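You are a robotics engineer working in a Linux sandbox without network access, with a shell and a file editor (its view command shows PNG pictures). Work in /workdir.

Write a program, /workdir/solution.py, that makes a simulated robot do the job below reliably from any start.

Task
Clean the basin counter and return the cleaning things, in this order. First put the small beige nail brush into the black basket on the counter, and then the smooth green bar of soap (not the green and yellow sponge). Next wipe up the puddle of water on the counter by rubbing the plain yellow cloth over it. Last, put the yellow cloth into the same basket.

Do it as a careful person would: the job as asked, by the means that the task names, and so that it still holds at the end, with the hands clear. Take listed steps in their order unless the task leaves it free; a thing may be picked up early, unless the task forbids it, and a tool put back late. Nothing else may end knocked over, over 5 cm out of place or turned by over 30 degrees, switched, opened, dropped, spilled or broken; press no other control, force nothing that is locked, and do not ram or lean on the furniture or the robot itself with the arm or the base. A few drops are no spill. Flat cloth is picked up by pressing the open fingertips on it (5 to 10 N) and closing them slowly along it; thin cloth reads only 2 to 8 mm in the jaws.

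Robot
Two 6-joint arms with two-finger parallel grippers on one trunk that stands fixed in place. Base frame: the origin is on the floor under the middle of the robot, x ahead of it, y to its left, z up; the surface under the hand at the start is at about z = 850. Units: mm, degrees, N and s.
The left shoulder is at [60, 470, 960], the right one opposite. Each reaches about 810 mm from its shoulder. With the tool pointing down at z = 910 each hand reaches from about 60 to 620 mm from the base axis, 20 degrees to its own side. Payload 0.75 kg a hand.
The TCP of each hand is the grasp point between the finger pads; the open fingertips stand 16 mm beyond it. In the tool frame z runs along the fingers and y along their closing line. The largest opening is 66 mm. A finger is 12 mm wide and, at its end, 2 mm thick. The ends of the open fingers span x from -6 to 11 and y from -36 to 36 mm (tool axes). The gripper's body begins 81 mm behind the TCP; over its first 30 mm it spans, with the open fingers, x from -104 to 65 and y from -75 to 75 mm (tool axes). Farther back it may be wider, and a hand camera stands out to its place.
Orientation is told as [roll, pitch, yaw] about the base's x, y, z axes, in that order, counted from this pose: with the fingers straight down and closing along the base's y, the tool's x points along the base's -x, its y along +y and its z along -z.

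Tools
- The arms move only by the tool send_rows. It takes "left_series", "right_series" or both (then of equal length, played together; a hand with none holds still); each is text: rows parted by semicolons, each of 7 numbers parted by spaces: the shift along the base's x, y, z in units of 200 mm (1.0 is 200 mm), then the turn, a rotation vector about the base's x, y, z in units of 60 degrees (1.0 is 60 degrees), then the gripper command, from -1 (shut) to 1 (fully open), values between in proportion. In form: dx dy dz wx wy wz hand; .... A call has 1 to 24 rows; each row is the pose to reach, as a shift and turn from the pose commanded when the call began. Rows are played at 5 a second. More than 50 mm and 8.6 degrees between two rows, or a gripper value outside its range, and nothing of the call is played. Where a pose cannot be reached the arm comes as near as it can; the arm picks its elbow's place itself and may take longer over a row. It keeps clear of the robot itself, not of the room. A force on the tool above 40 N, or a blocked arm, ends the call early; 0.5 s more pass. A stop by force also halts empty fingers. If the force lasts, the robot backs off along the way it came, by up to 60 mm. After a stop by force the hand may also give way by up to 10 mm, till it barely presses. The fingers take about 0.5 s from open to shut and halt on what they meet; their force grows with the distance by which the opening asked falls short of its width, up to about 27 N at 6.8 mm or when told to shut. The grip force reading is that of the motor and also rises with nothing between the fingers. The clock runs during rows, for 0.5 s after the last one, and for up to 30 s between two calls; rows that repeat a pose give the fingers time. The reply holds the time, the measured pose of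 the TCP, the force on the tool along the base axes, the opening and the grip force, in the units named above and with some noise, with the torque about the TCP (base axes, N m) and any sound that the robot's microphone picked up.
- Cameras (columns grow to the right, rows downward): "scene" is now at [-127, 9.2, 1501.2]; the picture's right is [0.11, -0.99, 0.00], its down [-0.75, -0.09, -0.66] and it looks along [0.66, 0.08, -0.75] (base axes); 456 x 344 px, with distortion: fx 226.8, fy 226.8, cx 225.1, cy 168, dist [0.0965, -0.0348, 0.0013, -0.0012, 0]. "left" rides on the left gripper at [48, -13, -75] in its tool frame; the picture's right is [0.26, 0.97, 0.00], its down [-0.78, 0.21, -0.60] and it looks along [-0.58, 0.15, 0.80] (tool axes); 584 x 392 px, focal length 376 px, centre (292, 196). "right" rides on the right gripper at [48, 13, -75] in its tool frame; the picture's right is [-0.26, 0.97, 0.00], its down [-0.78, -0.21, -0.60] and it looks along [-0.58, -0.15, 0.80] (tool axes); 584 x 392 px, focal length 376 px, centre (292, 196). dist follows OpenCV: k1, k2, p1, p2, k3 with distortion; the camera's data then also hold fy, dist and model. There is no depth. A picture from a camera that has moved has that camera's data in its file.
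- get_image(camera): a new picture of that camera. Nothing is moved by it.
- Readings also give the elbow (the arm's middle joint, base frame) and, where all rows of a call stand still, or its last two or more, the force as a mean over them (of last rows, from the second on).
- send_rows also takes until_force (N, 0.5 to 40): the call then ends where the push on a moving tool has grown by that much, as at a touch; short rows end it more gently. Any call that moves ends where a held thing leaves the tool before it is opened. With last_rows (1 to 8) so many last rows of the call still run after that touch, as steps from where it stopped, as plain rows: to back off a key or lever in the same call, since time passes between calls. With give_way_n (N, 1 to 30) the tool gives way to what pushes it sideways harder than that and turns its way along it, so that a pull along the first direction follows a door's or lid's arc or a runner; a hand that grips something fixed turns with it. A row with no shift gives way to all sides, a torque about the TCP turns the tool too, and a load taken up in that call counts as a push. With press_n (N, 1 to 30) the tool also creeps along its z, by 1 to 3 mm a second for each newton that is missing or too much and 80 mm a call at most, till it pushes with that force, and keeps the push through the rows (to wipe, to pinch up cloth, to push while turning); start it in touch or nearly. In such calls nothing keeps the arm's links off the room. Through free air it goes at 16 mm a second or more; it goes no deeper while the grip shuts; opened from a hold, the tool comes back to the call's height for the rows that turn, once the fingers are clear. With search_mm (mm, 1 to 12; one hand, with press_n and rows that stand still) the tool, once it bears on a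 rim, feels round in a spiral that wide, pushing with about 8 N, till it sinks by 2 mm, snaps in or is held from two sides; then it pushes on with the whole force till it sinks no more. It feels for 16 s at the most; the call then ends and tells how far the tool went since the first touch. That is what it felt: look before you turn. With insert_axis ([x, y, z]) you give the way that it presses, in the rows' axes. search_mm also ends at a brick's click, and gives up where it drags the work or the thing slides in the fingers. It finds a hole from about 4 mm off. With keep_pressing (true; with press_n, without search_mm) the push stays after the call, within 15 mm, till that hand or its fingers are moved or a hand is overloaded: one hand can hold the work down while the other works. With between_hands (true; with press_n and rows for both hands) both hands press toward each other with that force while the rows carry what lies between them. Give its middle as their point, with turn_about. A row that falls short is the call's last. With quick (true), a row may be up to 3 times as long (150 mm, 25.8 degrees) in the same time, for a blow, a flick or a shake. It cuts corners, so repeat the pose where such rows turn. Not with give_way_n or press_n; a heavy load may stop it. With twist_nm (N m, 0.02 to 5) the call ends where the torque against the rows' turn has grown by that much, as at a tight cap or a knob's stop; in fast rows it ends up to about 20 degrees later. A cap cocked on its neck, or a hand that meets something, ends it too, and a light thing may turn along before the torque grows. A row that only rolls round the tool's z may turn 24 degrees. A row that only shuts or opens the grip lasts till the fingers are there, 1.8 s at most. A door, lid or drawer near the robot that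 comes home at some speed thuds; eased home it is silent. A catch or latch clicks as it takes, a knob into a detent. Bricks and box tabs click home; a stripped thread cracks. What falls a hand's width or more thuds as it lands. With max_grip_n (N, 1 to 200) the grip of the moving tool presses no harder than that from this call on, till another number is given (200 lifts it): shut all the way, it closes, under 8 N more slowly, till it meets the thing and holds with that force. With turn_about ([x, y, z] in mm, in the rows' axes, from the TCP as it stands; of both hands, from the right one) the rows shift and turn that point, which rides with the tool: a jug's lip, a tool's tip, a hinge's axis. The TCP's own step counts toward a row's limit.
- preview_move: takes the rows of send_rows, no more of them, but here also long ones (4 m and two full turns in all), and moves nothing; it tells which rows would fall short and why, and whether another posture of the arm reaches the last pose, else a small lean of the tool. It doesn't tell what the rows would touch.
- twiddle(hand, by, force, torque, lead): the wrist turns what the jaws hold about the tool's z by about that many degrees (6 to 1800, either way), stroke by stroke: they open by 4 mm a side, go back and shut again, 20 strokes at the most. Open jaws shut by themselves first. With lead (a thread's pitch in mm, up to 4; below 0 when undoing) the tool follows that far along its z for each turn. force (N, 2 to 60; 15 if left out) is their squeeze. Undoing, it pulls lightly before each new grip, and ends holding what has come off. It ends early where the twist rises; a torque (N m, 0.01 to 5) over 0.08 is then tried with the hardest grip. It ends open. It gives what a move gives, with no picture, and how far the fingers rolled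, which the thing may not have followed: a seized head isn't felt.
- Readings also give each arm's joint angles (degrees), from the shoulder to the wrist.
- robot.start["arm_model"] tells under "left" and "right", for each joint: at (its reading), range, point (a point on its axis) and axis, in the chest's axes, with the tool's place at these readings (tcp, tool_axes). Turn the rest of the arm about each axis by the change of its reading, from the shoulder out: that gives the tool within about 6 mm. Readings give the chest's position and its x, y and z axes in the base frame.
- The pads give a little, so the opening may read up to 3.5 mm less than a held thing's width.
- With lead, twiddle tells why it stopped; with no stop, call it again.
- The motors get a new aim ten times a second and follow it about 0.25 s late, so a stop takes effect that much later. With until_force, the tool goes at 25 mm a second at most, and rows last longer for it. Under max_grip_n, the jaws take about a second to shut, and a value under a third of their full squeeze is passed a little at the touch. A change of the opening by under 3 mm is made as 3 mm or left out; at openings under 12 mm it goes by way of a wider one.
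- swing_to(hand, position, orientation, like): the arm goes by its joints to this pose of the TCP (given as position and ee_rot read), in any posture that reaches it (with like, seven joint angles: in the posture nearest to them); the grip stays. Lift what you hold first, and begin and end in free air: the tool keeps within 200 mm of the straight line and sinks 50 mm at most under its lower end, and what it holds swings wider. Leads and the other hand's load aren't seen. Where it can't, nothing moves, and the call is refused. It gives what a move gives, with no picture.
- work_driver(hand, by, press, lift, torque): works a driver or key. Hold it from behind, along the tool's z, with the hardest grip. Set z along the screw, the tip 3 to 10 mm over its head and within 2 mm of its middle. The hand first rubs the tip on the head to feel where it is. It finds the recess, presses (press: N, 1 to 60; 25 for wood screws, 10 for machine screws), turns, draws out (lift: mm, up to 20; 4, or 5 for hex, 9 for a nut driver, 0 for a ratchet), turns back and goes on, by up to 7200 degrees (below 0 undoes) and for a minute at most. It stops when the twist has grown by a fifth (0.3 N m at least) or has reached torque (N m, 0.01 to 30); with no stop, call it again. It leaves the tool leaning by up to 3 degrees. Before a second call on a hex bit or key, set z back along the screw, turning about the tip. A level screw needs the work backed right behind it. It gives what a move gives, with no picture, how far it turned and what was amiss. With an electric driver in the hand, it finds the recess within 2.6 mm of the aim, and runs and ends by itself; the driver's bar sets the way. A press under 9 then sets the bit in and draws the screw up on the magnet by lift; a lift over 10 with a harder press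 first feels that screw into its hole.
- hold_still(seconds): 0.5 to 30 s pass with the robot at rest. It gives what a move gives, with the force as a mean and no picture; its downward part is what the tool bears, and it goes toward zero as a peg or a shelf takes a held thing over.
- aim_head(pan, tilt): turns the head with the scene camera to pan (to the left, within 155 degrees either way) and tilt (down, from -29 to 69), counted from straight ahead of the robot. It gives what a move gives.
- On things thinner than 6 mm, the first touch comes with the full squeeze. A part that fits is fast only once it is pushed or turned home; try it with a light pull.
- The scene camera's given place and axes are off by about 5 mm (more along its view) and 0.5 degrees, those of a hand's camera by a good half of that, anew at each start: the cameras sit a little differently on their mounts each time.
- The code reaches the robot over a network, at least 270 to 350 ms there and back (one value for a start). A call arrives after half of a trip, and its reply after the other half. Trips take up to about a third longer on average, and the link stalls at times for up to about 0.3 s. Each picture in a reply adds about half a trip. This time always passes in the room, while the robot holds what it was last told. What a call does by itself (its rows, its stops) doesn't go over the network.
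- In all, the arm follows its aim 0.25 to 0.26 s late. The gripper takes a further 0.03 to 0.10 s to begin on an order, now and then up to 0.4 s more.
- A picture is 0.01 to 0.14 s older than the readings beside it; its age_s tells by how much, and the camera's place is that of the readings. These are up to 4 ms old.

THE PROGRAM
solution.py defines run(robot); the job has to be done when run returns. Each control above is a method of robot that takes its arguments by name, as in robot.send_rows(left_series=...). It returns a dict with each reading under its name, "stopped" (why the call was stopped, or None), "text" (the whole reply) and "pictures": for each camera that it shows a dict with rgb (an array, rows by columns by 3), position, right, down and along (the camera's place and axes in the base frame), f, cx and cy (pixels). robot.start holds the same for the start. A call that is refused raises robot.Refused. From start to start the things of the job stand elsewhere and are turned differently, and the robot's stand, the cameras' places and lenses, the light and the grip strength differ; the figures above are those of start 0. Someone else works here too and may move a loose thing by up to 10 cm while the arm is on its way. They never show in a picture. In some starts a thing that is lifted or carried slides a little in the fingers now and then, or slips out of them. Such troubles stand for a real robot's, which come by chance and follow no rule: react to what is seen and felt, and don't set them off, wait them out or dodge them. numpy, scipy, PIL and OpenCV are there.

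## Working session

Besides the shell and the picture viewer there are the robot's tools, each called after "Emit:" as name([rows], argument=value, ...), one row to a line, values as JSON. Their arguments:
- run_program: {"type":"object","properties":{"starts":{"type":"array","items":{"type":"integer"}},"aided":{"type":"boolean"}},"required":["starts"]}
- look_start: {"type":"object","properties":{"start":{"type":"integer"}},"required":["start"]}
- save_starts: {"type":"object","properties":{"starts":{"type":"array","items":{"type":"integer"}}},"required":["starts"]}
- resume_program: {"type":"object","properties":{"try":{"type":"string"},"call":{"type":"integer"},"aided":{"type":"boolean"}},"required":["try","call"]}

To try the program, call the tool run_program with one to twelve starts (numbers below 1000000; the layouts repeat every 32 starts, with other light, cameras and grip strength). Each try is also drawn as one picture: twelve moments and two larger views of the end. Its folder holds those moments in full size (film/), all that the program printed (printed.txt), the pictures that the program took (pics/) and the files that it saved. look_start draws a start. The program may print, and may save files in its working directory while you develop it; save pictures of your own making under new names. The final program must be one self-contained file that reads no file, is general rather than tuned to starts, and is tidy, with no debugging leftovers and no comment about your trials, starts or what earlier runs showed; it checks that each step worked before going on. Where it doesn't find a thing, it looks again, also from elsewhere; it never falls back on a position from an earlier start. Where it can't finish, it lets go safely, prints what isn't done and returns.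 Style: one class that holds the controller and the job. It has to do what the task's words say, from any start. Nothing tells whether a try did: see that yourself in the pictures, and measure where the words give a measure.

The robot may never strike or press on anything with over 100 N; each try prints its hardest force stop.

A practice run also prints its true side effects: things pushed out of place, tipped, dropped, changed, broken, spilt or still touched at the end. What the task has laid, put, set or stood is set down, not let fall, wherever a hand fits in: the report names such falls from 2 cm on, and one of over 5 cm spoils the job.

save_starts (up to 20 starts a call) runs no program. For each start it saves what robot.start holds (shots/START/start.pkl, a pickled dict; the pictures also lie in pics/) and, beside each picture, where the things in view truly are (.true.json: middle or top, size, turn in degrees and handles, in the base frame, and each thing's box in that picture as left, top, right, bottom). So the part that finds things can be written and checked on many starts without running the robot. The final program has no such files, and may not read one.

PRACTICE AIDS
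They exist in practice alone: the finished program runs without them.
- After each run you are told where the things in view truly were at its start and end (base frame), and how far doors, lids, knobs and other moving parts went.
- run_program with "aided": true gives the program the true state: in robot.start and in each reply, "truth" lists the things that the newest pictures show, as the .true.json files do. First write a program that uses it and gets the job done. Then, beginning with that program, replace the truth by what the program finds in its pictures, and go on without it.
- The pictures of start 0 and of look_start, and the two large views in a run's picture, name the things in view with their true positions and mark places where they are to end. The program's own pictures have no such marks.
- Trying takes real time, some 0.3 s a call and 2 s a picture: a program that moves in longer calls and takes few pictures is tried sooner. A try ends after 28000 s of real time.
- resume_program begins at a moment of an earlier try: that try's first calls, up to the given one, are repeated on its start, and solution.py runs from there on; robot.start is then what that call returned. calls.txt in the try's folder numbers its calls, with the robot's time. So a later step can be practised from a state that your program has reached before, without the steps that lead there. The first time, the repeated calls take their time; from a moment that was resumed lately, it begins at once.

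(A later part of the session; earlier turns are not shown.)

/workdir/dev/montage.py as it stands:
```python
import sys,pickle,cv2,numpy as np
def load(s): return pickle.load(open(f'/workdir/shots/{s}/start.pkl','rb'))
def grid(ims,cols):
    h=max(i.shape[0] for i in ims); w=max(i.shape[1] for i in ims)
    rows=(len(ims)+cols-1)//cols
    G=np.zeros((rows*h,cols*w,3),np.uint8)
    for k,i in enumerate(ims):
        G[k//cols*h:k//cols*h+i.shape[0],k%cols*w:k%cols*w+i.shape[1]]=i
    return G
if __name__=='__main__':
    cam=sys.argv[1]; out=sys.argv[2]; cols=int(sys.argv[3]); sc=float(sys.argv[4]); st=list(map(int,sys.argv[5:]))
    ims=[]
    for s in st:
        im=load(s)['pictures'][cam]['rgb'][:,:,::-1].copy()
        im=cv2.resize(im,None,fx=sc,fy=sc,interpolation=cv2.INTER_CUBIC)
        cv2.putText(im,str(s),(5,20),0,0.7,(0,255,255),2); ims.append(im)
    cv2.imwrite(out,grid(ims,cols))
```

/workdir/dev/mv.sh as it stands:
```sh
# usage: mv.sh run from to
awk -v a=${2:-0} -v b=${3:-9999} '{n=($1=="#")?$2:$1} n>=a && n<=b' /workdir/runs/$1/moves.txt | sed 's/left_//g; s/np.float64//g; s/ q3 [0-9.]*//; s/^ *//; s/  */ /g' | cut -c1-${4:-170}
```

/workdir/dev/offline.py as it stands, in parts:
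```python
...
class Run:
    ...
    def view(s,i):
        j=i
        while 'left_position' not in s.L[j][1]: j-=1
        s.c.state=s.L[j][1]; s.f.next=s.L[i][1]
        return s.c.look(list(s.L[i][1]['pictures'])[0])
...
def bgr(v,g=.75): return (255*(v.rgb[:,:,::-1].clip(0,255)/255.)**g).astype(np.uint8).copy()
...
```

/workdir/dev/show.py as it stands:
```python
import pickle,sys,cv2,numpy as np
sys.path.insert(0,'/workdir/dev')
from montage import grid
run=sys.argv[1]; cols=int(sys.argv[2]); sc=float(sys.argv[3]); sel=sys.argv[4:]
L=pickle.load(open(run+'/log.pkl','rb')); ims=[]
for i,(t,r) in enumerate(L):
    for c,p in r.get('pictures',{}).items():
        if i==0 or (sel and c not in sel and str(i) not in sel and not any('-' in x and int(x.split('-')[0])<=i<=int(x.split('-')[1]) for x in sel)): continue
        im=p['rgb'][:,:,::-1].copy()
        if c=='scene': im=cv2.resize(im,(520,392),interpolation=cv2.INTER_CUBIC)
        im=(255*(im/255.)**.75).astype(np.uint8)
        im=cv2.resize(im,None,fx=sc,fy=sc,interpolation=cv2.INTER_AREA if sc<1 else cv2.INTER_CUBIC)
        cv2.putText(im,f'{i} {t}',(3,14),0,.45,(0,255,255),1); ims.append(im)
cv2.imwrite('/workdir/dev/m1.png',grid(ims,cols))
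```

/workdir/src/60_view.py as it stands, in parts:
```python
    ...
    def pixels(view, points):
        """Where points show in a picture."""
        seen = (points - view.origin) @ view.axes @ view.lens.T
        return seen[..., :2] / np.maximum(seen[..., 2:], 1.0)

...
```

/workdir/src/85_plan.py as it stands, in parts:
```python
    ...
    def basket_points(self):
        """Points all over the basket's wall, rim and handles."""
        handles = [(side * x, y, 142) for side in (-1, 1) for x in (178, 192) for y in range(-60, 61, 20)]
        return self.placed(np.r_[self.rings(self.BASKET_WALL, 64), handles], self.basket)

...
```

Emit:
run_program(starts=[46,47,48,49,50,51,52,53,54,55,56,57])

```text
start 46: the program ran to its end; ended at 404 s after 181 calls; force stops 0; side effects: none; picture: runs/024_start46/film.png
truly, at the start (base frame, mm): nail brush middle [465.0, 429.0, 867.0], turned 95.0 degrees; bar of soap middle [597.0, 243.0, 865.0], turned -129.0 degrees; yellow duster middle [417.0, 268.0, 865.0], its own corners [[361.0, 261.0, 851.0], [428.0, 270.0, 851.0], [545.0, 247.0, 852.0], [392.0, 368.0, 852.0]], 42% lying open; cleaning basket middle [465.0, 713.0, 923.0], turned 173.0 degrees
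truly, at the end (base frame, mm): nail brush middle [413.0, 707.0, 871.0], turned -97.0 degrees; cleaning basket top [465.0, 713.0, 854.0], turned 173.0 degrees; bar of soap middle [479.0, 693.0, 869.0], turned -99.0 degrees; yellow duster middle [453.0, 709.0, 895.0], its own corners [[382.0, 666.0, 865.0], [438.0, 741.0, 889.0], [461.0, 675.0, 885.0], [468.0, 750.0, 855.0]], 24% lying open; cleaning basket middle [465.0, 713.0, 923.0], turned 173.0 degrees; checked cloth middle [596.0, 683.0, 871.0], its own corners [[515.0, 596.0, 867.0], [554.0, 799.0, 855.0], [588.0, 776.0, 859.0], [538.0, 585.0, 904.0]], 44% lying open
truly, parts that move: glass spray trigger turns from 0 (shut) to 20 (open) degrees: -0 at the start, -0 to -0 on the way, -0 at the end; top left drawer slides from 0 (shut) to 420 (open) mm: 0 at the start, 0 to 0 on the way, 0 at the end; fan switch turns from 8 (shut) to -8 (open) degrees: 8 at the start, 8 to 8 on the way, 8 at the end; mirror light switch turns from 8 (shut) to -8 (open) degrees: -8 at the start, -8 to -8 on the way, -8 at the end; left cupboard door turns from 0 (shut) to 100 (open) degrees: 0 at the start, 0 to 0 on the way, 0 at the end
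Mishap: a move was stopped (stopped in row 10 (left hand): the held thing left the tool; the commanded pose is now the measured one).
All done.

start 47: the program ran to its end; ended at 337 s after 153 calls; force stops 0; side effects: none; picture: runs/024_start47/film.png
truly, at the start (base frame, mm): nail brush middle [239.0, 493.0, 867.0], turned 160.0 degrees; bar of soap middle [634.0, 359.0, 865.0], turned 96.0 degrees; yellow duster middle [367.0, 318.0, 865.0], its own corners [[311.0, 311.0, 851.0], [378.0, 320.0, 851.0], [495.0, 297.0, 852.0], [342.0, 418.0, 852.0]], 42% lying open; cleaning basket middle [443.0, 671.0, 923.0], turned 89.0 degrees; checked cloth middle [427.0, 537.0, 870.0], its own corners [[332.0, 610.0, 865.0], [538.0, 591.0, 855.0], [518.0, 557.0, 858.0], [323.0, 585.0, 904.0]], 45% lying open; sponge middle [530.0, 420.0, 866.0]
truly, at the end (base frame, mm): nail brush middle [433.0, 726.0, 871.0], turned 178.0 degrees; cleaning basket top [443.0, 671.0, 854.0], turned 89.0 degrees; bar of soap middle [442.0, 649.0, 869.0], turned 178.0 degrees; yellow duster middle [427.0, 688.0, 880.0], its own corners [[375.0, 688.0, 855.0], [443.0, 696.0, 885.0], [453.0, 678.0, 865.0], [436.0, 705.0, 874.0]], 17% lying open; cleaning basket middle [443.0, 671.0, 923.0], turned 89.0 degrees; checked cloth middle [427.0, 537.0, 870.0], its own corners [[332.0, 610.0, 865.0], [538.0, 591.0, 855.0], [518.0, 557.0, 858.0], [323.0, 585.0, 904.0]], 45% lying open; sponge middle [530.0, 420.0, 866.0]
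truly, parts that move: top left drawer slides from 0 (shut) to 420 (open) mm: 0 at the start, 0 to 0 on the way, 0 at the end; fan switch turns from 8 (shut) to -8 (open) degrees: 8 at the start, 8 to 8 on the way, 8 at the end; mirror light switch turns from 8 (shut) to -8 (open) degrees: -8 at the start, -8 to -8 on the way, -8 at the end; room light switch turns from 8 (shut) to -8 (open) degrees: -8 at the start, -8 to -8 on the way, -8 at the end; left cupboard door turns from 0 (shut) to 100 (open) degrees: 0 at the start, 0 to 0 on the way, 0 at the end
All done.

start 48: the program ran to its end; ended at 396 s after 182 calls; force stops 0; side effects: none; picture: runs/024_start48/film.png
truly, at the start (base frame, mm): nail brush middle [420.0, 554.0, 867.0], turned -104.0 degrees; bar of soap middle [672.0, 289.0, 865.0], turned -172.0 degrees; yellow duster middle [417.0, 318.0, 865.0], its own corners [[361.0, 311.0, 851.0], [428.0, 320.0, 851.0], [545.0, 297.0, 852.0], [392.0, 418.0, 852.0]], 42% lying open; cleaning basket middle [490.0, 763.0, 923.0], turned -176.0 degrees; sponge middle [580.0, 420.0, 866.0]
truly, at the end (base frame, mm): nail brush middle [442.0, 763.0, 871.0], turned -87.0 degrees; cleaning basket top [490.0, 763.0, 854.0], turned -176.0 degrees; bar of soap middle [509.0, 784.0, 869.0], turned -85.0 degrees; yellow duster middle [492.0, 731.0, 880.0], its own corners [[463.0, 717.0, 855.0], [517.0, 732.0, 862.0], [487.0, 730.0, 865.0], [411.0, 778.0, 877.0]], 19% lying open; cleaning basket middle [490.0, 763.0, 923.0], turned -176.0 degrees; checked cloth middle [625.0, 758.0, 871.0], its own corners [[561.0, 657.0, 867.0], [561.0, 864.0, 855.0], [599.0, 848.0, 859.0], [586.0, 650.0, 904.0]], 43% lying open; sponge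 middle [580.0, 420.0, 866.0]
truly, parts that move: top left drawer slides from 0 (shut) to 420 (open) mm: 0 at the start, 0 to 0 on the way, 0 at the end; fan switch turns from 8 (shut) to -8 (open) degrees: 8 at the start, 8 to 8 on the way, 8 at the end; mirror light switch turns from 8 (shut) to -8 (open) degrees: -8 at the start, -8 to -8 on the way, -8 at the end; room light switch turns from 8 (shut) to -8 (open) degrees: -8 at the start, -8 to -8 on the way, -8 at the end; basin tap turns from 0 (shut) to 90 (open) degrees: 0 at the start, 0 to 0 on the way, 0 at the end; washer water valve turns from 0 (shut) to 90 (open) degrees: -0 at the start, -0 to -0 on the way, -0 at the end; left cupboard door turns from 0 (shut) to 100 (open) degrees: 0 at the start, 0 to 0 on the way, 0 at the end
Mishap: a move was stopped (stopped in row 8 (left hand): the held thing left the tool; the commanded pose is now the measured one).
All done.

start 49: the program ran to its end; ended at 380 s after 175 calls; force stops 0; side effects: none; picture: runs/024_start49/film.png
truly, at the start (base frame, mm): nail brush middle [260.0, 349.0, 867.0], turned 37.0 degrees; cleaning basket top [400.0, 619.0, 854.0], turned 164.0 degrees; bar of soap middle [576.0, 193.0, 865.0], turned 79.0 degrees; yellow duster middle [367.0, 218.0, 865.0], its own corners [[311.0, 211.0, 851.0], [378.0, 220.0, 851.0], [495.0, 197.0, 852.0], [342.0, 318.0, 852.0]], 42% lying open; cleaning basket middle [400.0, 619.0, 923.0], turned 164.0 degrees; sponge middle [530.0, 320.0, 866.0]
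truly, at the end (base frame, mm): nail brush middle [348.0, 622.0, 871.0], turned 74.0 degrees; cleaning basket top [400.0, 619.0, 854.0], turned 164.0 degrees; bar of soap middle [426.0, 640.0, 869.0], turned -103.0 degrees; yellow duster middle [403.0, 615.0, 883.0], its own corners [[355.0, 595.0, 863.0], [412.0, 615.0, 898.0], [462.0, 673.0, 869.0], [344.0, 683.0, 868.0]], 27% lying open; cleaning basket middle [400.0, 619.0, 923.0], turned 164.0 degrees; checked cloth middle [525.0, 569.0, 871.0], its own corners [[431.0, 495.0, 870.0], [501.0, 690.0, 855.0], [531.0, 662.0, 857.0], [452.0, 480.0, 905.0]], 44% lying open
truly, parts that move: glass spray trigger turns from 0 (shut) to 20 (open) degrees: -0 at the start, -0 to -0 on the way, -0 at the end; top left drawer slides from 0 (shut) to 420 (open) mm: 0 at the start, 0 to 0 on the way, 0 at the end; fan switch turns from 8 (shut) to -8 (open) degrees: 8 at the start, 8 to 8 on the way, 8 at the end; mirror light switch turns from 8 (shut) to -8 (open) degrees: -8 at the start, -8 to -8 on the way, -8 at the end; room light switch turns from 8 (shut) to -8 (open) degrees: -8 at the start, -8 to -8 on the way, -8 at the end; left cupboard door turns from 0 (shut) to 100 (open) degrees: 0 at the start, 0 to 0 on the way, 0 at the end
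Mishap: a move was stopped (stopped in row 8 (left hand): the held thing left the tool; the commanded pose is now the measured one).
All done.

start 50: the program ran to its end; ended at 365 s after 159 calls; force stops 0; side effects: nail brush was dropped, not set down; nail brush was let fall 10 cm into its place; picture: runs/024_start50/film.png
truly, at the start (base frame, mm): nail brush middle [321.0, 393.0, 867.0], turned -35.0 degrees; cleaning basket top [412.0, 656.0, 854.0], turned -87.0 degrees; bar of soap middle [606.0, 234.0, 865.0], turned -60.0 degrees; yellow duster middle [417.0, 268.0, 865.0], its own corners [[361.0, 261.0, 851.0], [428.0, 270.0, 851.0], [545.0, 247.0, 852.0], [392.0, 368.0, 852.0]], 42% lying open; cleaning basket middle [412.0, 656.0, 923.0], turned -87.0 degrees; sponge middle [580.0, 370.0, 866.0]
truly, at the end (base frame, mm): nail brush middle [424.0, 436.0, 867.0], turned -131.0 degrees; bar of soap middle [606.0, 234.0, 865.0], turned -60.0 degrees; yellow duster middle [417.0, 268.0, 865.0], its own corners [[361.0, 261.0, 851.0], [428.0, 270.0, 851.0], [545.0, 247.0, 852.0], [392.0, 368.0, 852.0]], 42% lying open; cleaning basket middle [416.0, 627.0, 923.0], turned -86.0 degrees; sponge middle [580.0, 370.0, 866.0]; checked cloth middle [420.0, 761.0, 868.0], its own corners [[521.0, 696.0, 865.0], [315.0, 695.0, 855.0], [330.0, 734.0, 857.0], [527.0, 722.0, 894.0]], 45% lying open
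truly, parts that move: top left drawer slides from 0 (shut) to 420 (open) mm: 0 at the start, 0 to 0 on the way, 0 at the end
Mishap: a move was stopped (stopped in row 12 (left hand): the held thing left the tool; the commanded pose is now the measured one).
Mishap: the fingers met something beside the brush.
Mishap: the fingers met something beside the brush.
Mishap: the fingers met something beside the brush.
Mishap: the brush does not come to lie where it can be grasped.
Not done: put the nail brush into the basket; put the soap into the basket; wipe up the puddle; put the cloth into the basket.

start 51: the program ran to its end; ended at 335 s after 153 calls; force stops 0; side effects: none; picture: runs/024_start51/film.png
truly, at the start (base frame, mm): nail brush middle [359.0, 392.0, 867.0], turned -50.0 degrees; bar of soap middle [582.0, 243.0, 865.0], turned 51.0 degrees; yellow duster middle [417.0, 267.0, 865.0], its own corners [[362.0, 262.0, 851.0], [428.0, 270.0, 851.0], [545.0, 247.0, 852.0], [391.0, 364.0, 851.0]], 41% lying open; cleaning basket middle [401.0, 641.0, 923.0], turned 162.0 degrees
truly, at the end (base frame, mm): nail brush middle [348.0, 644.0, 871.0], turned 72.0 degrees; cleaning basket top [401.0, 641.0, 854.0], turned 162.0 degrees; bar of soap middle [414.0, 623.0, 869.0], turned 71.0 degrees; yellow duster middle [386.0, 639.0, 897.0], its own corners [[342.0, 617.0, 889.0], [372.0, 670.0, 889.0], [429.0, 618.0, 885.0], [420.0, 685.0, 860.0]], 21% lying open; cleaning basket middle [401.0, 641.0, 923.0], turned 162.0 degrees; checked cloth middle [525.0, 588.0, 871.0], its own corners [[428.0, 517.0, 867.0], [504.0, 710.0, 855.0], [533.0, 681.0, 858.0], [450.0, 501.0, 904.0]], 44% lying open
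truly, parts that move: top left drawer slides from 0 (shut) to 420 (open) mm: 0 at the start, 0 to 0 on the way, 0 at the end; fan switch turns from 8 (shut) to -8 (open) degrees: 8 at the start, 8 to 8 on the way, 8 at the end; mirror light switch turns from 8 (shut) to -8 (open) degrees: -8 at the start, -8 to -8 on the way, -8 at the end; room light switch turns from 8 (shut) to -8 (open) degrees: -8 at the start, -8 to -8 on the way, -8 at the end; left cupboard door turns from 0 (shut) to 100 (open) degrees: 0 at the start, 0 to 0 on the way, 0 at the end
All done.

start 52: the program ran to its end; ended at 341 s after 157 calls; force stops 0; side effects: none; picture: runs/024_start52/film.png
truly, at the start (base frame, mm): nail brush middle [390.0, 469.0, 867.0], turned 2.0 degrees; cleaning basket top [396.0, 659.0, 854.0], turned -177.0 degrees; bar of soap middle [592.0, 260.0, 865.0], turned 143.0 degrees; yellow duster middle [367.0, 268.0, 865.0], its own corners [[311.0, 261.0, 851.0], [378.0, 270.0, 851.0], [495.0, 247.0, 852.0], [342.0, 368.0, 852.0]], 42% lying open; cleaning basket middle [396.0, 659.0, 923.0], turned -177.0 degrees; sponge middle [530.0, 370.0, 866.0]
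truly, at the end (base frame, mm): nail brush middle [340.0, 645.0, 871.0], turned 93.0 degrees; cleaning basket top [394.0, 659.0, 854.0], turned -177.0 degrees; yellow duster middle [391.0, 660.0, 885.0], its own corners [[390.0, 616.0, 856.0], [416.0, 680.0, 887.0], [378.0, 678.0, 870.0], [321.0, 639.0, 889.0]], 24% lying open; cleaning basket middle [394.0, 659.0, 923.0], turned -177.0 degrees; checked cloth middle [529.0, 653.0, 870.0], its own corners [[467.0, 553.0, 863.0], [466.0, 760.0, 855.0], [503.0, 743.0, 859.0], [489.0, 546.0, 904.0]], 44% lying open
truly, parts that move: top left drawer slides from 0 (shut) to 420 (open) mm: 0 at the start, 0 to 0 on the way, 0 at the end; fan switch turns from 8 (shut) to -8 (open) degrees: 8 at the start, 8 to 8 on the way, 8 at the end; mirror light switch turns from 8 (shut) to -8 (open) degrees: -8 at the start, -8 to -8 on the way, -8 at the end; room light switch turns from 8 (shut) to -8 (open) degrees: -8 at the start, -8 to -8 on the way, -8 at the end; left cupboard door turns from 0 (shut) to 100 (open) degrees: 0 at the start, 0 to 0 on the way, 0 at the end
All done.

start 53: the program ran to its end; ended at 340 s after 156 calls; force stops 0; side effects: none; picture: runs/024_start53/film.png
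truly, at the start (base frame, mm): nail brush middle [455.0, 464.0, 867.0], turned -10.0 degrees; bar of soap middle [627.0, 305.0, 865.0], turned 40.0 degrees; yellow duster middle [417.0, 318.0, 865.0], its own corners [[361.0, 311.0, 851.0], [428.0, 320.0, 851.0], [545.0, 297.0, 852.0], [392.0, 418.0, 852.0]], 42% lying open; cleaning basket middle [492.0, 709.0, 923.0], turned -152.0 degrees
truly, at the end (base frame, mm): nail brush middle [432.0, 675.0, 871.0], turned 26.0 degrees; bar of soap middle [528.0, 696.0, 869.0], turned 117.0 degrees; yellow duster middle [478.0, 699.0, 891.0], its own corners [[457.0, 641.0, 855.0], [449.0, 707.0, 887.0], [510.0, 683.0, 881.0], [444.0, 711.0, 855.0]], 21% lying open; cleaning basket middle [492.0, 709.0, 923.0], turned -152.0 degrees; sponge middle [580.0, 420.0, 866.0]; checked cloth middle [617.0, 759.0, 871.0], its own corners [[599.0, 641.0, 867.0], [516.0, 830.0, 855.0], [559.0, 827.0, 859.0], [625.0, 645.0, 904.0]], 44% lying open
truly, parts that move: top left drawer slides from 0 (shut) to 420 (open) mm: 0 at the start, 0 to 0 on the way, 0 at the end; fan switch turns from 8 (shut) to -8 (open) degrees: 8 at the start, 8 to 8 on the way, 8 at the end; mirror light switch turns from 8 (shut) to -8 (open) degrees: -8 at the start, -8 to -8 on the way, -8 at the end; room light switch turns from 8 (shut) to -8 (open) degrees: -8 at the start, -8 to -8 on the way, -8 at the end; washer water valve turns from 0 (shut) to 90 (open) degrees: -0 at the start, -0 to -0 on the way, -0 at the end; left cupboard door turns from 0 (shut) to 100 (open) degrees: 0 at the start, 0 to 0 on the way, 0 at the end
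All done.

start 54: the program ran to its end; ended at 341 s after 156 calls; force stops 0; side effects: none; picture: runs/024_start54/film.png
truly, at the start (base frame, mm): nail brush middle [375.0, 427.0, 867.0], turned 14.0 degrees; bar of soap middle [522.0, 232.0, 865.0], turned -95.0 degrees; yellow duster middle [367.0, 270.0, 865.0], its own corners [[312.0, 261.0, 851.0], [379.0, 271.0, 851.0], [496.0, 248.0, 852.0], [338.0, 370.0, 851.0]], 43% lying open; cleaning basket middle [449.0, 692.0, 923.0], turned -21.0 degrees; sponge middle [530.0, 370.0, 866.0]
truly, at the end (base frame, mm): nail brush middle [501.0, 646.0, 871.0], turned 58.0 degrees; bar of soap middle [422.0, 679.0, 869.0], turned 75.0 degrees; yellow duster middle [454.0, 686.0, 881.0], its own corners [[466.0, 634.0, 865.0], [439.0, 694.0, 889.0], [474.0, 733.0, 855.0], [384.0, 641.0, 864.0]], 23% lying open; cleaning basket middle [451.0, 691.0, 923.0], turned -21.0 degrees; checked cloth middle [331.0, 751.0, 870.0], its own corners [[430.0, 817.0, 868.0], [344.0, 629.0, 855.0], [316.0, 659.0, 858.0], [410.0, 833.0, 904.0]], 44% lying open; sponge middle [530.0, 370.0, 866.0]
truly, parts that move: glass spray trigger turns from 0 (shut) to 20 (open) degrees: -0 at the start, -0 to -0 on the way, -0 at the end; top left drawer slides from 0 (shut) to 420 (open) mm: 0 at the start, 0 to 0 on the way, 0 at the end; washer water valve turns from 0 (shut) to 90 (open) degrees: -0 at the start, -0 to -0 on the way, -0 at the end; fan switch turns from 8 (shut) to -8 (open) degrees: 8 at the start, 8 to 8 on the way, 8 at the end; mirror light switch turns from 8 (shut) to -8 (open) degrees: -8 at the start, -8 to -8 on the way, -8 at the end; room light switch turns from 8 (shut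) to -8 (open) degrees: -8 at the start, -8 to -8 on the way, -8 at the end; left cupboard door turns from 0 (shut) to 100 (open) degrees: 0 at the start, 0 to 0 on the way, 0 at the end
All done.

start 55: the program ran to its end; ended at 337 s after 157 calls; force stops 0; side effects: none; picture: runs/024_start55/film.png
truly, at the start (base frame, mm): nail brush middle [428.0, 347.0, 867.0], turned -8.0 degrees; cleaning basket top [402.0, 659.0, 854.0], turned -178.0 degrees; bar of soap middle [576.0, 203.0, 865.0], turned 105.0 degrees; yellow duster middle [417.0, 218.0, 865.0], its own corners [[361.0, 211.0, 851.0], [428.0, 220.0, 851.0], [545.0, 197.0, 852.0], [392.0, 318.0, 852.0]], 42% lying open; cleaning basket middle [402.0, 659.0, 923.0], turned -178.0 degrees
truly, at the end (base frame, mm): nail brush middle [350.0, 643.0, 871.0], turned 92.0 degrees; cleaning basket top [402.0, 659.0, 854.0], turned -178.0 degrees; bar of soap middle [419.0, 648.0, 869.0], turned -88.0 degrees; yellow duster middle [387.0, 643.0, 891.0], its own corners [[328.0, 625.0, 861.0], [400.0, 657.0, 885.0], [414.0, 611.0, 884.0], [362.0, 699.0, 875.0]], 28% lying open; cleaning basket middle [402.0, 659.0, 923.0], turned -178.0 degrees; checked cloth middle [537.0, 650.0, 871.0], its own corners [[469.0, 551.0, 867.0], [477.0, 758.0, 855.0], [515.0, 741.0, 859.0], [494.0, 543.0, 904.0]], 44% lying open
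truly, parts that move: top left drawer slides from 0 (shut) to 420 (open) mm: 0 at the start, 0 to 0 on the way, 0 at the end; fan switch turns from 8 (shut) to -8 (open) degrees: 8 at the start, 8 to 8 on the way, 8 at the end; mirror light switch turns from 8 (shut) to -8 (open) degrees: -8 at the start, -8 to -8 on the way, -8 at the end; room light switch turns from 8 (shut) to -8 (open) degrees: -8 at the start, -8 to -8 on the way, -8 at the end; left cupboard door turns from 0 (shut) to 100 (open) degrees: 0 at the start, 0 to 0 on the way, 0 at the end
All done.

start 56: the program ran to its end; ended at 452 s after 196 calls; force stops 0; side effects: none; picture: runs/024_start56/film.png
truly, at the start (base frame, mm): nail brush middle [476.0, 348.0, 867.0], turned 151.0 degrees; cleaning basket top [439.0, 546.0, 854.0], turned -177.0 degrees; bar of soap middle [614.0, 203.0, 865.0], turned 56.0 degrees; yellow duster middle [466.0, 220.0, 865.0], its own corners [[407.0, 212.0, 851.0], [479.0, 220.0, 851.0], [580.0, 201.0, 877.0], [439.0, 322.0, 851.0]], 43% lying open; cleaning basket middle [439.0, 546.0, 923.0], turned -177.0 degrees
truly, at the end (base frame, mm): nail brush middle [372.0, 530.0, 871.0], turned 178.0 degrees; cleaning basket top [439.0, 546.0, 854.0], turned -177.0 degrees; bar of soap middle [454.0, 572.0, 869.0], turned 94.0 degrees; yellow duster middle [433.0, 550.0, 896.0], its own corners [[486.0, 569.0, 909.0], [416.0, 511.0, 901.0], [479.0, 530.0, 878.0], [437.0, 580.0, 884.0]], 13% lying open; cleaning basket middle [439.0, 546.0, 923.0], turned -177.0 degrees; checked cloth middle [574.0, 539.0, 871.0], its own corners [[509.0, 439.0, 868.0], [512.0, 646.0, 855.0], [550.0, 630.0, 859.0], [534.0, 432.0, 904.0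]], 43% lying open
truly, parts that move: top left drawer slides from 0 (shut) to 420 (open) mm: 0 at the start, 0 to 0 on the way, 0 at the end; glass spray trigger turns from 0 (shut) to 20 (open) degrees: -0 at the start, -0 to -0 on the way, -0 at the end; middle left drawer slides from 0 (shut) to 420 (open) mm: 0 at the start, 0 to 0 on the way, 0 at the end; left cupboard door turns from 0 (shut) to 100 (open) degrees: 0 at the start, 0 to 0 on the way, 0 at the end
Mishap: a move was stopped (stopped in row 7 (left hand): the held thing left the tool; the commanded pose is now the measured one).
Mishap: the hand cannot get at the cloth.
All done.

start 57: the program ran to its end; ended at 417 s after 189 calls; force stops 0; side effects: none; picture: runs/024_start57/film.png
truly, at the start (base frame, mm): nail brush middle [324.0, 413.0, 867.0], turned -80.0 degrees; cleaning basket top [438.0, 676.0, 854.0], turned 88.0 degrees; bar of soap middle [627.0, 250.0, 865.0], turned -80.0 degrees; yellow duster middle [367.0, 268.0, 865.0], its own corners [[311.0, 261.0, 851.0], [378.0, 270.0, 851.0], [495.0, 247.0, 852.0], [342.0, 368.0, 852.0]], 42% lying open; cleaning basket middle [438.0, 676.0, 923.0], turned 88.0 degrees; sponge middle [530.0, 370.0, 866.0]; checked cloth middle [419.0, 543.0, 871.0], its own corners [[326.0, 616.0, 867.0], [531.0, 595.0, 855.0], [511.0, 559.0, 859.0], [316.0, 592.0, 905.0]], 44% lying open
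truly, at the end (base frame, mm): nail brush middle [415.0, 725.0, 871.0], turned -1.0 degrees; cleaning basket top [438.0, 676.0, 854.0], turned 88.0 degrees; bar of soap middle [435.0, 650.0, 869.0], turned -3.0 degrees; yellow duster middle [440.0, 656.0, 883.0], its own corners [[403.0, 625.0, 866.0], [434.0, 671.0, 885.0], [476.0, 722.0, 857.0], [362.0, 725.0, 888.0]], 28% lying open; cleaning basket middle [438.0, 676.0, 923.0], turned 88.0 degrees; checked cloth middle [419.0, 543.0, 871.0], its own corners [[325.0, 616.0, 867.0], [531.0, 595.0, 855.0], [511.0, 560.0, 858.0], [316.0, 592.0, 905.0]], 44% lying open; sponge middle [518.0, 375.0, 866.0]
truly, parts that move: glass spray trigger turns from 0 (shut) to 20 (open) degrees: -0 at the start, -0 to -0 on the way, -0 at the end; top left drawer slides from 0 (shut) to 420 (open) mm: 0 at the start, 0 to 0 on the way, 0 at the end; fan switch turns from 8 (shut) to -8 (open) degrees: 8 at the start, 8 to 8 on the way, 8 at the end; mirror light switch turns from 8 (shut) to -8 (open) degrees: -8 at the start, -8 to -8 on the way, -8 at the end; room light switch turns from 8 (shut) to -8 (open) degrees: -8 at the start, -8 to -8 on the way, -8 at the end; basin tap turns from 0 (shut) to 90 (open) degrees: 0 at the start, 0 to 0 on the way, 0 at the end; left cupboard door turns from 0 (shut) to 100 (open) degrees: 0 at the start, 0 to 0 on the way, 0 at the end
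Mishap: a move was stopped (stopped in row 13 (left hand): the held thing left the tool; the commanded pose is now the measured one).
Mishap: a move was stopped (stopped in row 12 (left hand): the held thing left the tool; the commanded pose is now the measured one).
All done.
```

```bash
cd /workdir; for s in 46 48 49 50 56 57; do echo == $s; grep -B2 "MISHAP.*left the tool" runs/024_start$s/moves.txt | grep -v "^--\|MISHAP" | sed 's/left_//g; s/np.float64//g; s/ q3 [0-9.]*//; s/^ *//; s/  */ /g' | cut -c1-150; done; echo; sed -n '/MISHAP/,$p' runs/024_start50/moves.txt | grep "#" | cut -c1-130 | sed 's/np.float64//g; s/^ *//; s/  */ /g'
```

```text
== 46
79 press_and_shut<pick l 156.1 [597.3, 242.1, 870.5] [-2.3, -16.4, 49.2] F [-9.9, 3.3, 8.5] w 53.6 31.4 {'press_n': 3} 
80 go<back_out l 159.5 [559.3, 221.8, 996.9] [-2.0, -16.5, 49.9] F [6.6, -4.5, 3.1] w 0.0 25.9 stopped in row 10 (left hand): the held thing left the 
== 48
40 set_jaws<pick l 68.2 [407.1, 554.3, 863.1] [0.6, -25.7, 81.5] F [-2.5, -0.3, 4.5] w 34.5 32.5 
41 go<back_out l 71.1 [393.4, 493.3, 956.4] [2.9, -26.6, 79.7] F [1.4, -0.5, 1.7] w 0.0 25.9 stopped in row 8 (left hand): the held thing left the too
== 49
74 press_and_shut<pick l 143.3 [575.7, 192.7, 871.8] [5.4, -11.6, -101.3] F [-11.6, 6.6, 7.2] w 53.0 30.4 {'press_n': 3} 
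75 go<back_out l 146.2 [562.5, 215.5, 959.9] [4.2, -11.5, -101.6] F [17.5, -6.9, 5.4] w 0.0 25.0 stopped in row 8 (left hand): the held thing left the
== 50
40 set_jaws<pick l 69.9 [326.3, 391.6, 872.4] [3.8, 20.8, -36.7] F [2.8, -2.4, 7.7] w 34.9 32.8 
41 go<back_out l 73.2 [369.9, 347.2, 1037.8] [4.1, 21.5, -35.9] F [9.6, -5.7, 5.3] w 0.0 26.0 stopped in row 12 (left hand): the held thing left the t
== 56
72 press_and_shut<pick l 139.6 [622.4, 207.4, 875.6] [-7.4, -24.2, 44.7] F [20.7, -14.1, 9.0] w 52.7 31.4 {'press_n': 3} 
73 go<back_out l 142.4 [586.7, 194.4, 943.3] [-4.1, -23.8, 44.5] F [6.8, -5.2, 2.9] w 0.0 25.7 stopped in row 7 (left hand): the held thing left the t
== 57
73 press_and_shut<pick l 141.2 [626.7, 252.0, 867.6] [3.1, -18.4, -81.0] F [-7.8, 4.4, 8.3] w 53.9 29.9 {'press_n': 3} 
74 go<back_out l 145.0 [604.2, 309.8, 1017.4] [0.3, -17.4, -80.2] F [3.1, 0.0, 1.6] w 0.0 22.5 stopped in row 13 (left hand): the held thing left the 
92 press_and_shut<pick l 184.3 [605.1, 316.8, 866.3] [-0.9, -8.7, -77.3] F [-3.3, 1.2, 6.1] w 53.3 29.4 {'press_n': 3} 
93 go<back_out l 188.0 [592.5, 346.6, 1026.0] [-0.6, -9.0, -77.4] F [-7.2, 1.8, -4.0] w 0.0 23.0 stopped in row 12 (left hand): the held thing left th

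# 41 MISHAP RuntimeError('a move was stopped (stopped in row 12 (left hand): the held thing left the tool; the commanded pose i
# 45 measure brush ([416.2, 468.4, 850.0, 71.9], 90) 0.75 245 0
# 45 chosen [414.4 449.5 877.7] [ -28. 20. -122.] room [5.] reach 566.0 cost 76.5
# 48 ease [ 1.4 -0.9 -7.9] lag 0.2 push 7.0
# 49 ease [ 0.4 -0.3 -0.7] lag 0.9 push 6.5
# 50 measure again [414.3 468. 850. 73.7] 1.0 399
# 52 ease [ -0.5 -0.3 -38.3] lag 1.6 push 5.5
# 53 ease [ -0.3 -0.1 -30. ] lag 4.2 push 8.2
# 54 ease [ 1.1 0.5 -28.3] lag 13.5 push 14.9
# 54 MISHAP RuntimeError('the fingers met something beside the brush')
# 59 measure brush ([417.5, 470.2, 850.0, 68.3], 0) 0.59 240 0
# 59 chosen [414. 525.4 895.9] [-42. 0. 0.] room [4.] reach 538.0 cost 21.6
# 63 ease [ -0.4 1. -11.9] lag 0.0 push 4.0
# 64 ease [-0. 0.5 -0. ] lag 0.0 push 4.0
# 72 measure brush ([419.5, 437.6, 850.0, 51.3], 0) 0.54 198 0
# 72 chosen [410.7 428.4 874.2] [ -16. 20. -129.] room [12.] reach 493.0 cost 40.1
# 75 ease [ -0.2 -0.4 -18.2] lag 0.0 push 7.2
# 76 ease [-1.7 0.3 -9. ] lag 1.8 push 7.6
# 77 ease [ 0.4 -0.5 0.7] lag 1.1 push 6.2
# 78 measure again [420.5 439.8 850. 49.9] 0.47 434
# 80 ease [ -0.2 1. -36.6] lag 0.2 push 6.4
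# 81 ease [ -0.7 2.3 -27.8] lag 2.4 push 13.1
# 82 ease [ -0. 3. -26.8] lag 12.4 push 22.2
# 82 MISHAP RuntimeError('the fingers met something beside the brush')
# 88 measure brush ([417.0, 440.8, 850.0, 49.5], 0) 0.58 211 0
# 88 chosen [408. 430.5 877.3] [ 20. -30. 36.] room [12.] reach 457.0 cost 46.8
# 91 ease [ -0.3 0.3 -18.2] lag 0.0 push 5.8
# 92 ease [ 0.9 -0.2 -8.2] lag 1.0 push 7.1
# 93 ease [-1. 0.9 0.3] lag 0.7 push 6.6
# 97 measure brush ([417.2, 441.6, 850.0, 50.2], 0) 0.53 204 0
# 97 chosen [408. 431.9 875.7] [ -20. 20. -123.] room [12.] reach 523.0 cost 46.9
# 100 ease [-0.5 -0.5 -9.3] lag 0.1 push 4.9
# 101 ease [ 0.5 -0.4 -2.9] lag 3.0 push 4.8
# 102 ease [ 0.7 -0.5 -1.1] lag 4.1 push 4.6
# 103 measure again [417. 443.6 850. 49.9] 0.53 412
# 105 ease [ 1.8 -1.3 -42.4] lag 4.0 push 4.3
# 106 ease [ 1.6 -1.8 -34.4] lag 7.0 push 5.1
# 107 ease [ 0.1 1. -28.1] lag 11.7 push 14.6
# 107 MISHAP RuntimeError('the fingers met something beside the brush')
# 112 measure brush ([416.4, 441.7, 850.0, 48.7], 0) 0.55 217 0
# 112 chosen [408. 432.7 875.6] [ 16. -35. 35.] room [13.] reach 426.0 cost 50.6
# 115 ease [ 0.5 1.5 -15.3] lag 0.0 push 5.6
# 116 ease [-0.3 0. -4.3] lag 0.0 push 5.8
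# 117 ease [-0.8 -0. 0.3] lag 0.0 push 6.1
# 122 measure brush ([422.7, 441.1, 850.0, 49.2], 180) 0.46 203 0
# 122 chosen [410.5 415.8 877.3] [ 20. -30. 42.] room [20.] reach 488.0 cost 36.7
# 125 ease [ 1.3 0.9 -19.1] lag 0.1 push 5.0
# 126 ease [-1.3 -0. -8.1] lag 0.0 push 4.6
# 127 ease [ 1.1 -0.8 -1.1] lag 1.1 push 6.8
# 131 measure brush ([422.6, 441.2, 850.0, 48.8], 180) 0.46 209 0
# 131 chosen [409.5 416. 875.6] [ 16. -35. 49.] room [22.] reach 485.0 cost 34.2
# 134 ease [ 0.7 -0. -18.9] lag 1.4 push 7.1
# 135 ease [-0. 0.5 -7.9] lag 1.4 push 5.6
# 136 ease [-0.1 -0.7 0.6] lag 0.8 push 5.7
# 140 measure brush ([416.4, 442.2, 850.0, 49.0], 0) 0.52 212 0
# 140 chosen [408. 433.1 875.6] [ 16. -35. 35.] room [13.] reach 427.0 cost 51.0
# 143 ease [ 0.3 -0.4 -14.9] lag 0.0 push 5.2
# 144 ease [0.2 1. 0.3] lag 0.0 push 5.4
# 149 measure brush ([416.5, 442.2, 850.0, 49.7], 0) 0.52 201 0
# 149 chosen [408.3 433.1 875.6] [ 16. -35. 36.] room [12.] reach 429.0 cost 46.7
# 152 ease [ -0.1 -0.6 -16.1] lag 0.1 push 5.5
# 153 ease [-0.1 -1.2 -4.8] lag 0.0 push 6.1
# 154 ease [-0.7 -0. -0.4] lag 0.4 push 6.4
# 159 MISHAP RuntimeError('the brush does not come to lie where it can be grasped')
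```

```bash
cd /workdir; python dev/show.py runs/024_start50 4 0.62 40-200
```

```text
(no output)
```

View /workdir/dev/m1.png

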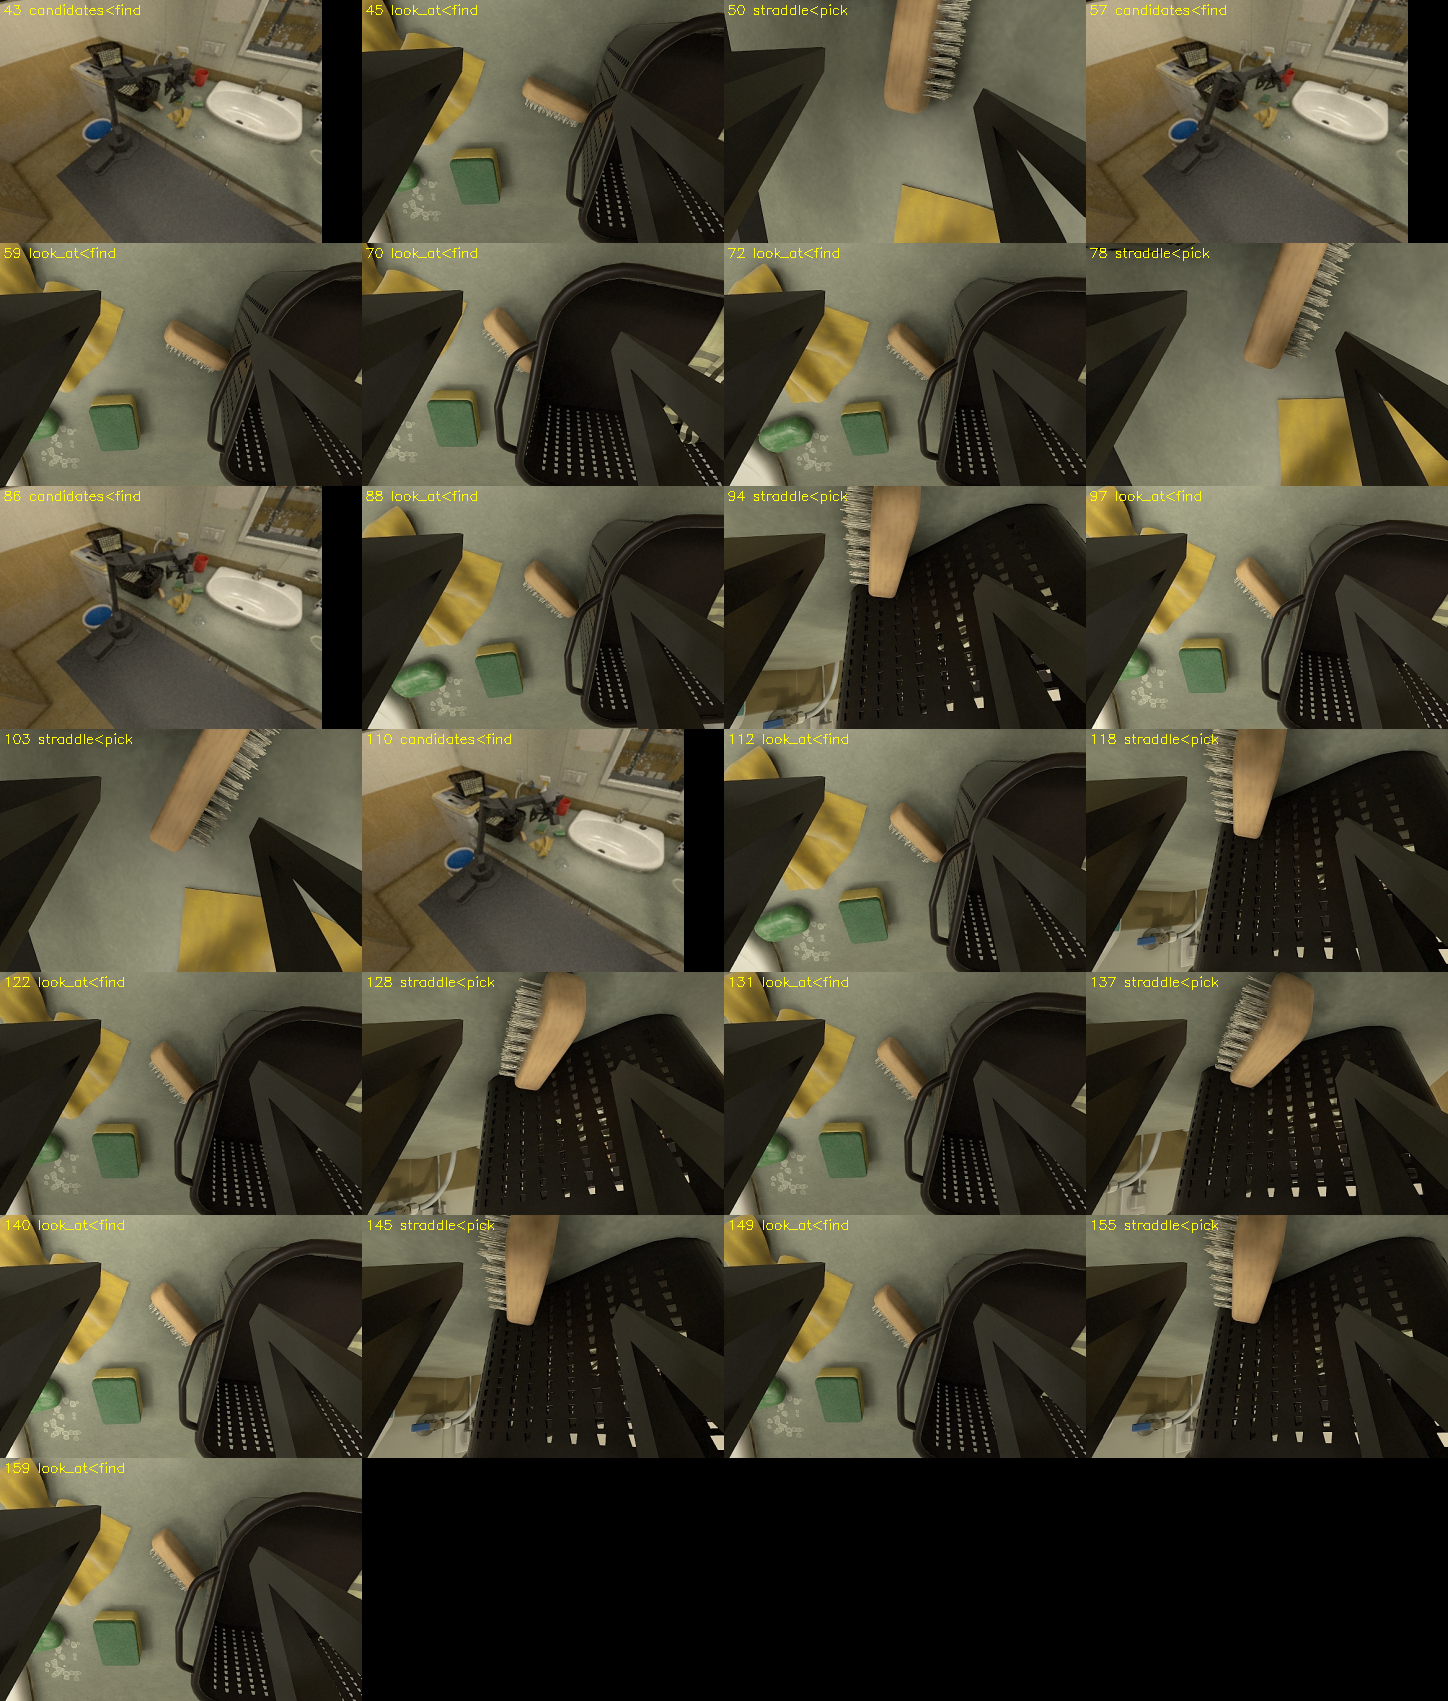

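```bash
cd /workdir; sh dev/mv.sh 024_start50 45 70 125 | grep -v "^#"; cd dev; cat > t24.py <<'EOF'
from offline import *
r=Run('/workdir/runs/024_start50'); c=r.c; c.basket=b=r.st['basket']; print(b.round(1))
ims=[]
for i in (24,45,59,72):
    v=r.view(i); im=bgr(v,.6)
    for p in c.pixels(v,c.basket_points()[-28-128:]): cv2.circle(im,tuple(p.round().astype(int).tolist()),1,(0,0,255),-1)
    ims.append(im)
cv2.imwrite('m1.png',grid(ims,2))
EOF
python t24.py
```

```text
46 go<come_in l 87.7 [459.9, 346.0, 1050.8] [-29.5, 18.5, -122.0] F [-23.0, 12.2, -10.0] w 65.9 0.1 
47 go<come_in l 90.5 [432.0, 411.6, 931.5] [-30.7, 19.1, -124.1] F [18.0, -7.9, -0.8] w 65.9 0.1 
48 go<ease l 92.6 [427.8, 423.2, 926.7] [-28.8, 19.7, -123.2] F [16.2, -6.8, -0.3] w 65.9 0.1 
49 go<ease l 94.5 [426.0, 425.9, 920.1] [-28.7, 19.8, -123.3] F [13.9, -6.3, 0.0] w 65.9 0.2 
51 set_jaws<straddle l 97.0 [425.2, 426.6, 919.3] [-28.8, 19.9, -123.4] F [12.2, -4.6, -0.9] w 50.0 0.1 
52 go<ease l 98.9 [421.1, 430.0, 911.1] [-29.0, 19.7, -123.6] F [15.7, -6.3, -1.7] w 50.0 0.1 
53 go<ease l 100.8 [419.3, 434.4, 904.2] [-28.6, 19.7, -123.5] F [16.1, -7.2, 0.9] w 50.0 0.1 
54 go<ease l 102.7 [420.1, 436.2, 903.0] [-27.5, 20.3, -123.3] F [12.2, -9.3, 8.8] w 49.8 0.1 
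55 go<back_out l 105.9 [454.8, 355.1, 1045.3] [-28.4, 20.3, -122.5] F [-20.5, 10.7, -8.3] w 50.0 0.0 
56 set_jaws<let_go l 108.8 [454.9, 355.0, 1045.5] [-28.4, 20.3, -122.5] F [-2.1, 1.0, -1.1] w 65.9 0.1 
58 go<look_at l 114.8 [330.8, 419.8, 1071.7] [1.4, 6.8, -5.4] F [9.7, -2.9, 2.7] w 65.9 0.1 
60 set_jaws<slide l 120.2 [330.3, 420.0, 1071.6] [1.4, 6.8, -5.4] F [6.6, -1.3, 1.5] w 0.0 26.0 
61 go<come_in l 123.5 [410.3, 665.4, 1048.8] [-42.5, -0.3, 0.0] F [-14.0, -14.9, -8.0] w 0.0 25.9 
62 go<come_in l 127.0 [410.6, 544.0, 911.8] [-42.7, 0.4, -1.4] F [11.9, 7.0, -0.6] w 0.0 25.8 
63 go<ease l 128.8 [412.5, 533.9, 903.1] [-42.1, 0.0, -1.4] F [13.2, 8.4, -2.2] w 0.0 25.9 
64 go<ease l 130.9 [412.1, 525.5, 894.6] [-42.0, -0.4, -1.1] F [12.6, 9.3, -3.0] w 0.0 25.8 
65 slide<straddle l 133.0 [411.9, 522.7, 891.9] [-41.9, -0.5, -1.0] F [11.7, 8.2, -2.3] w 0.0 25.6 {'press_n': 3} 
66 go<slide l 136.3 [414.5, 488.8, 891.5] [-41.9, -0.4, -1.4] F [12.6, 8.2, -3.8] w 0.0 26.2 {'press_n': 3} 
67 go<back_out l 140.0 [417.8, 627.1, 1054.7] [-41.9, -1.4, -1.4] F [-14.2, -13.3, -7.4] w 0.0 25.4 
68 set_jaws<slide l 143.3 [418.3, 627.4, 1055.2] [-41.9, -1.1, -0.9] F [-0.6, -0.9, -0.7] w 65.9 0.1 
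69 go<look_at l 146.6 [328.5, 443.0, 1069.9] [0.6, 6.4, -1.8] F [10.5, -0.3, 6.0] w 65.9 0.1 
[414.1 654.  850.   91.8]
```

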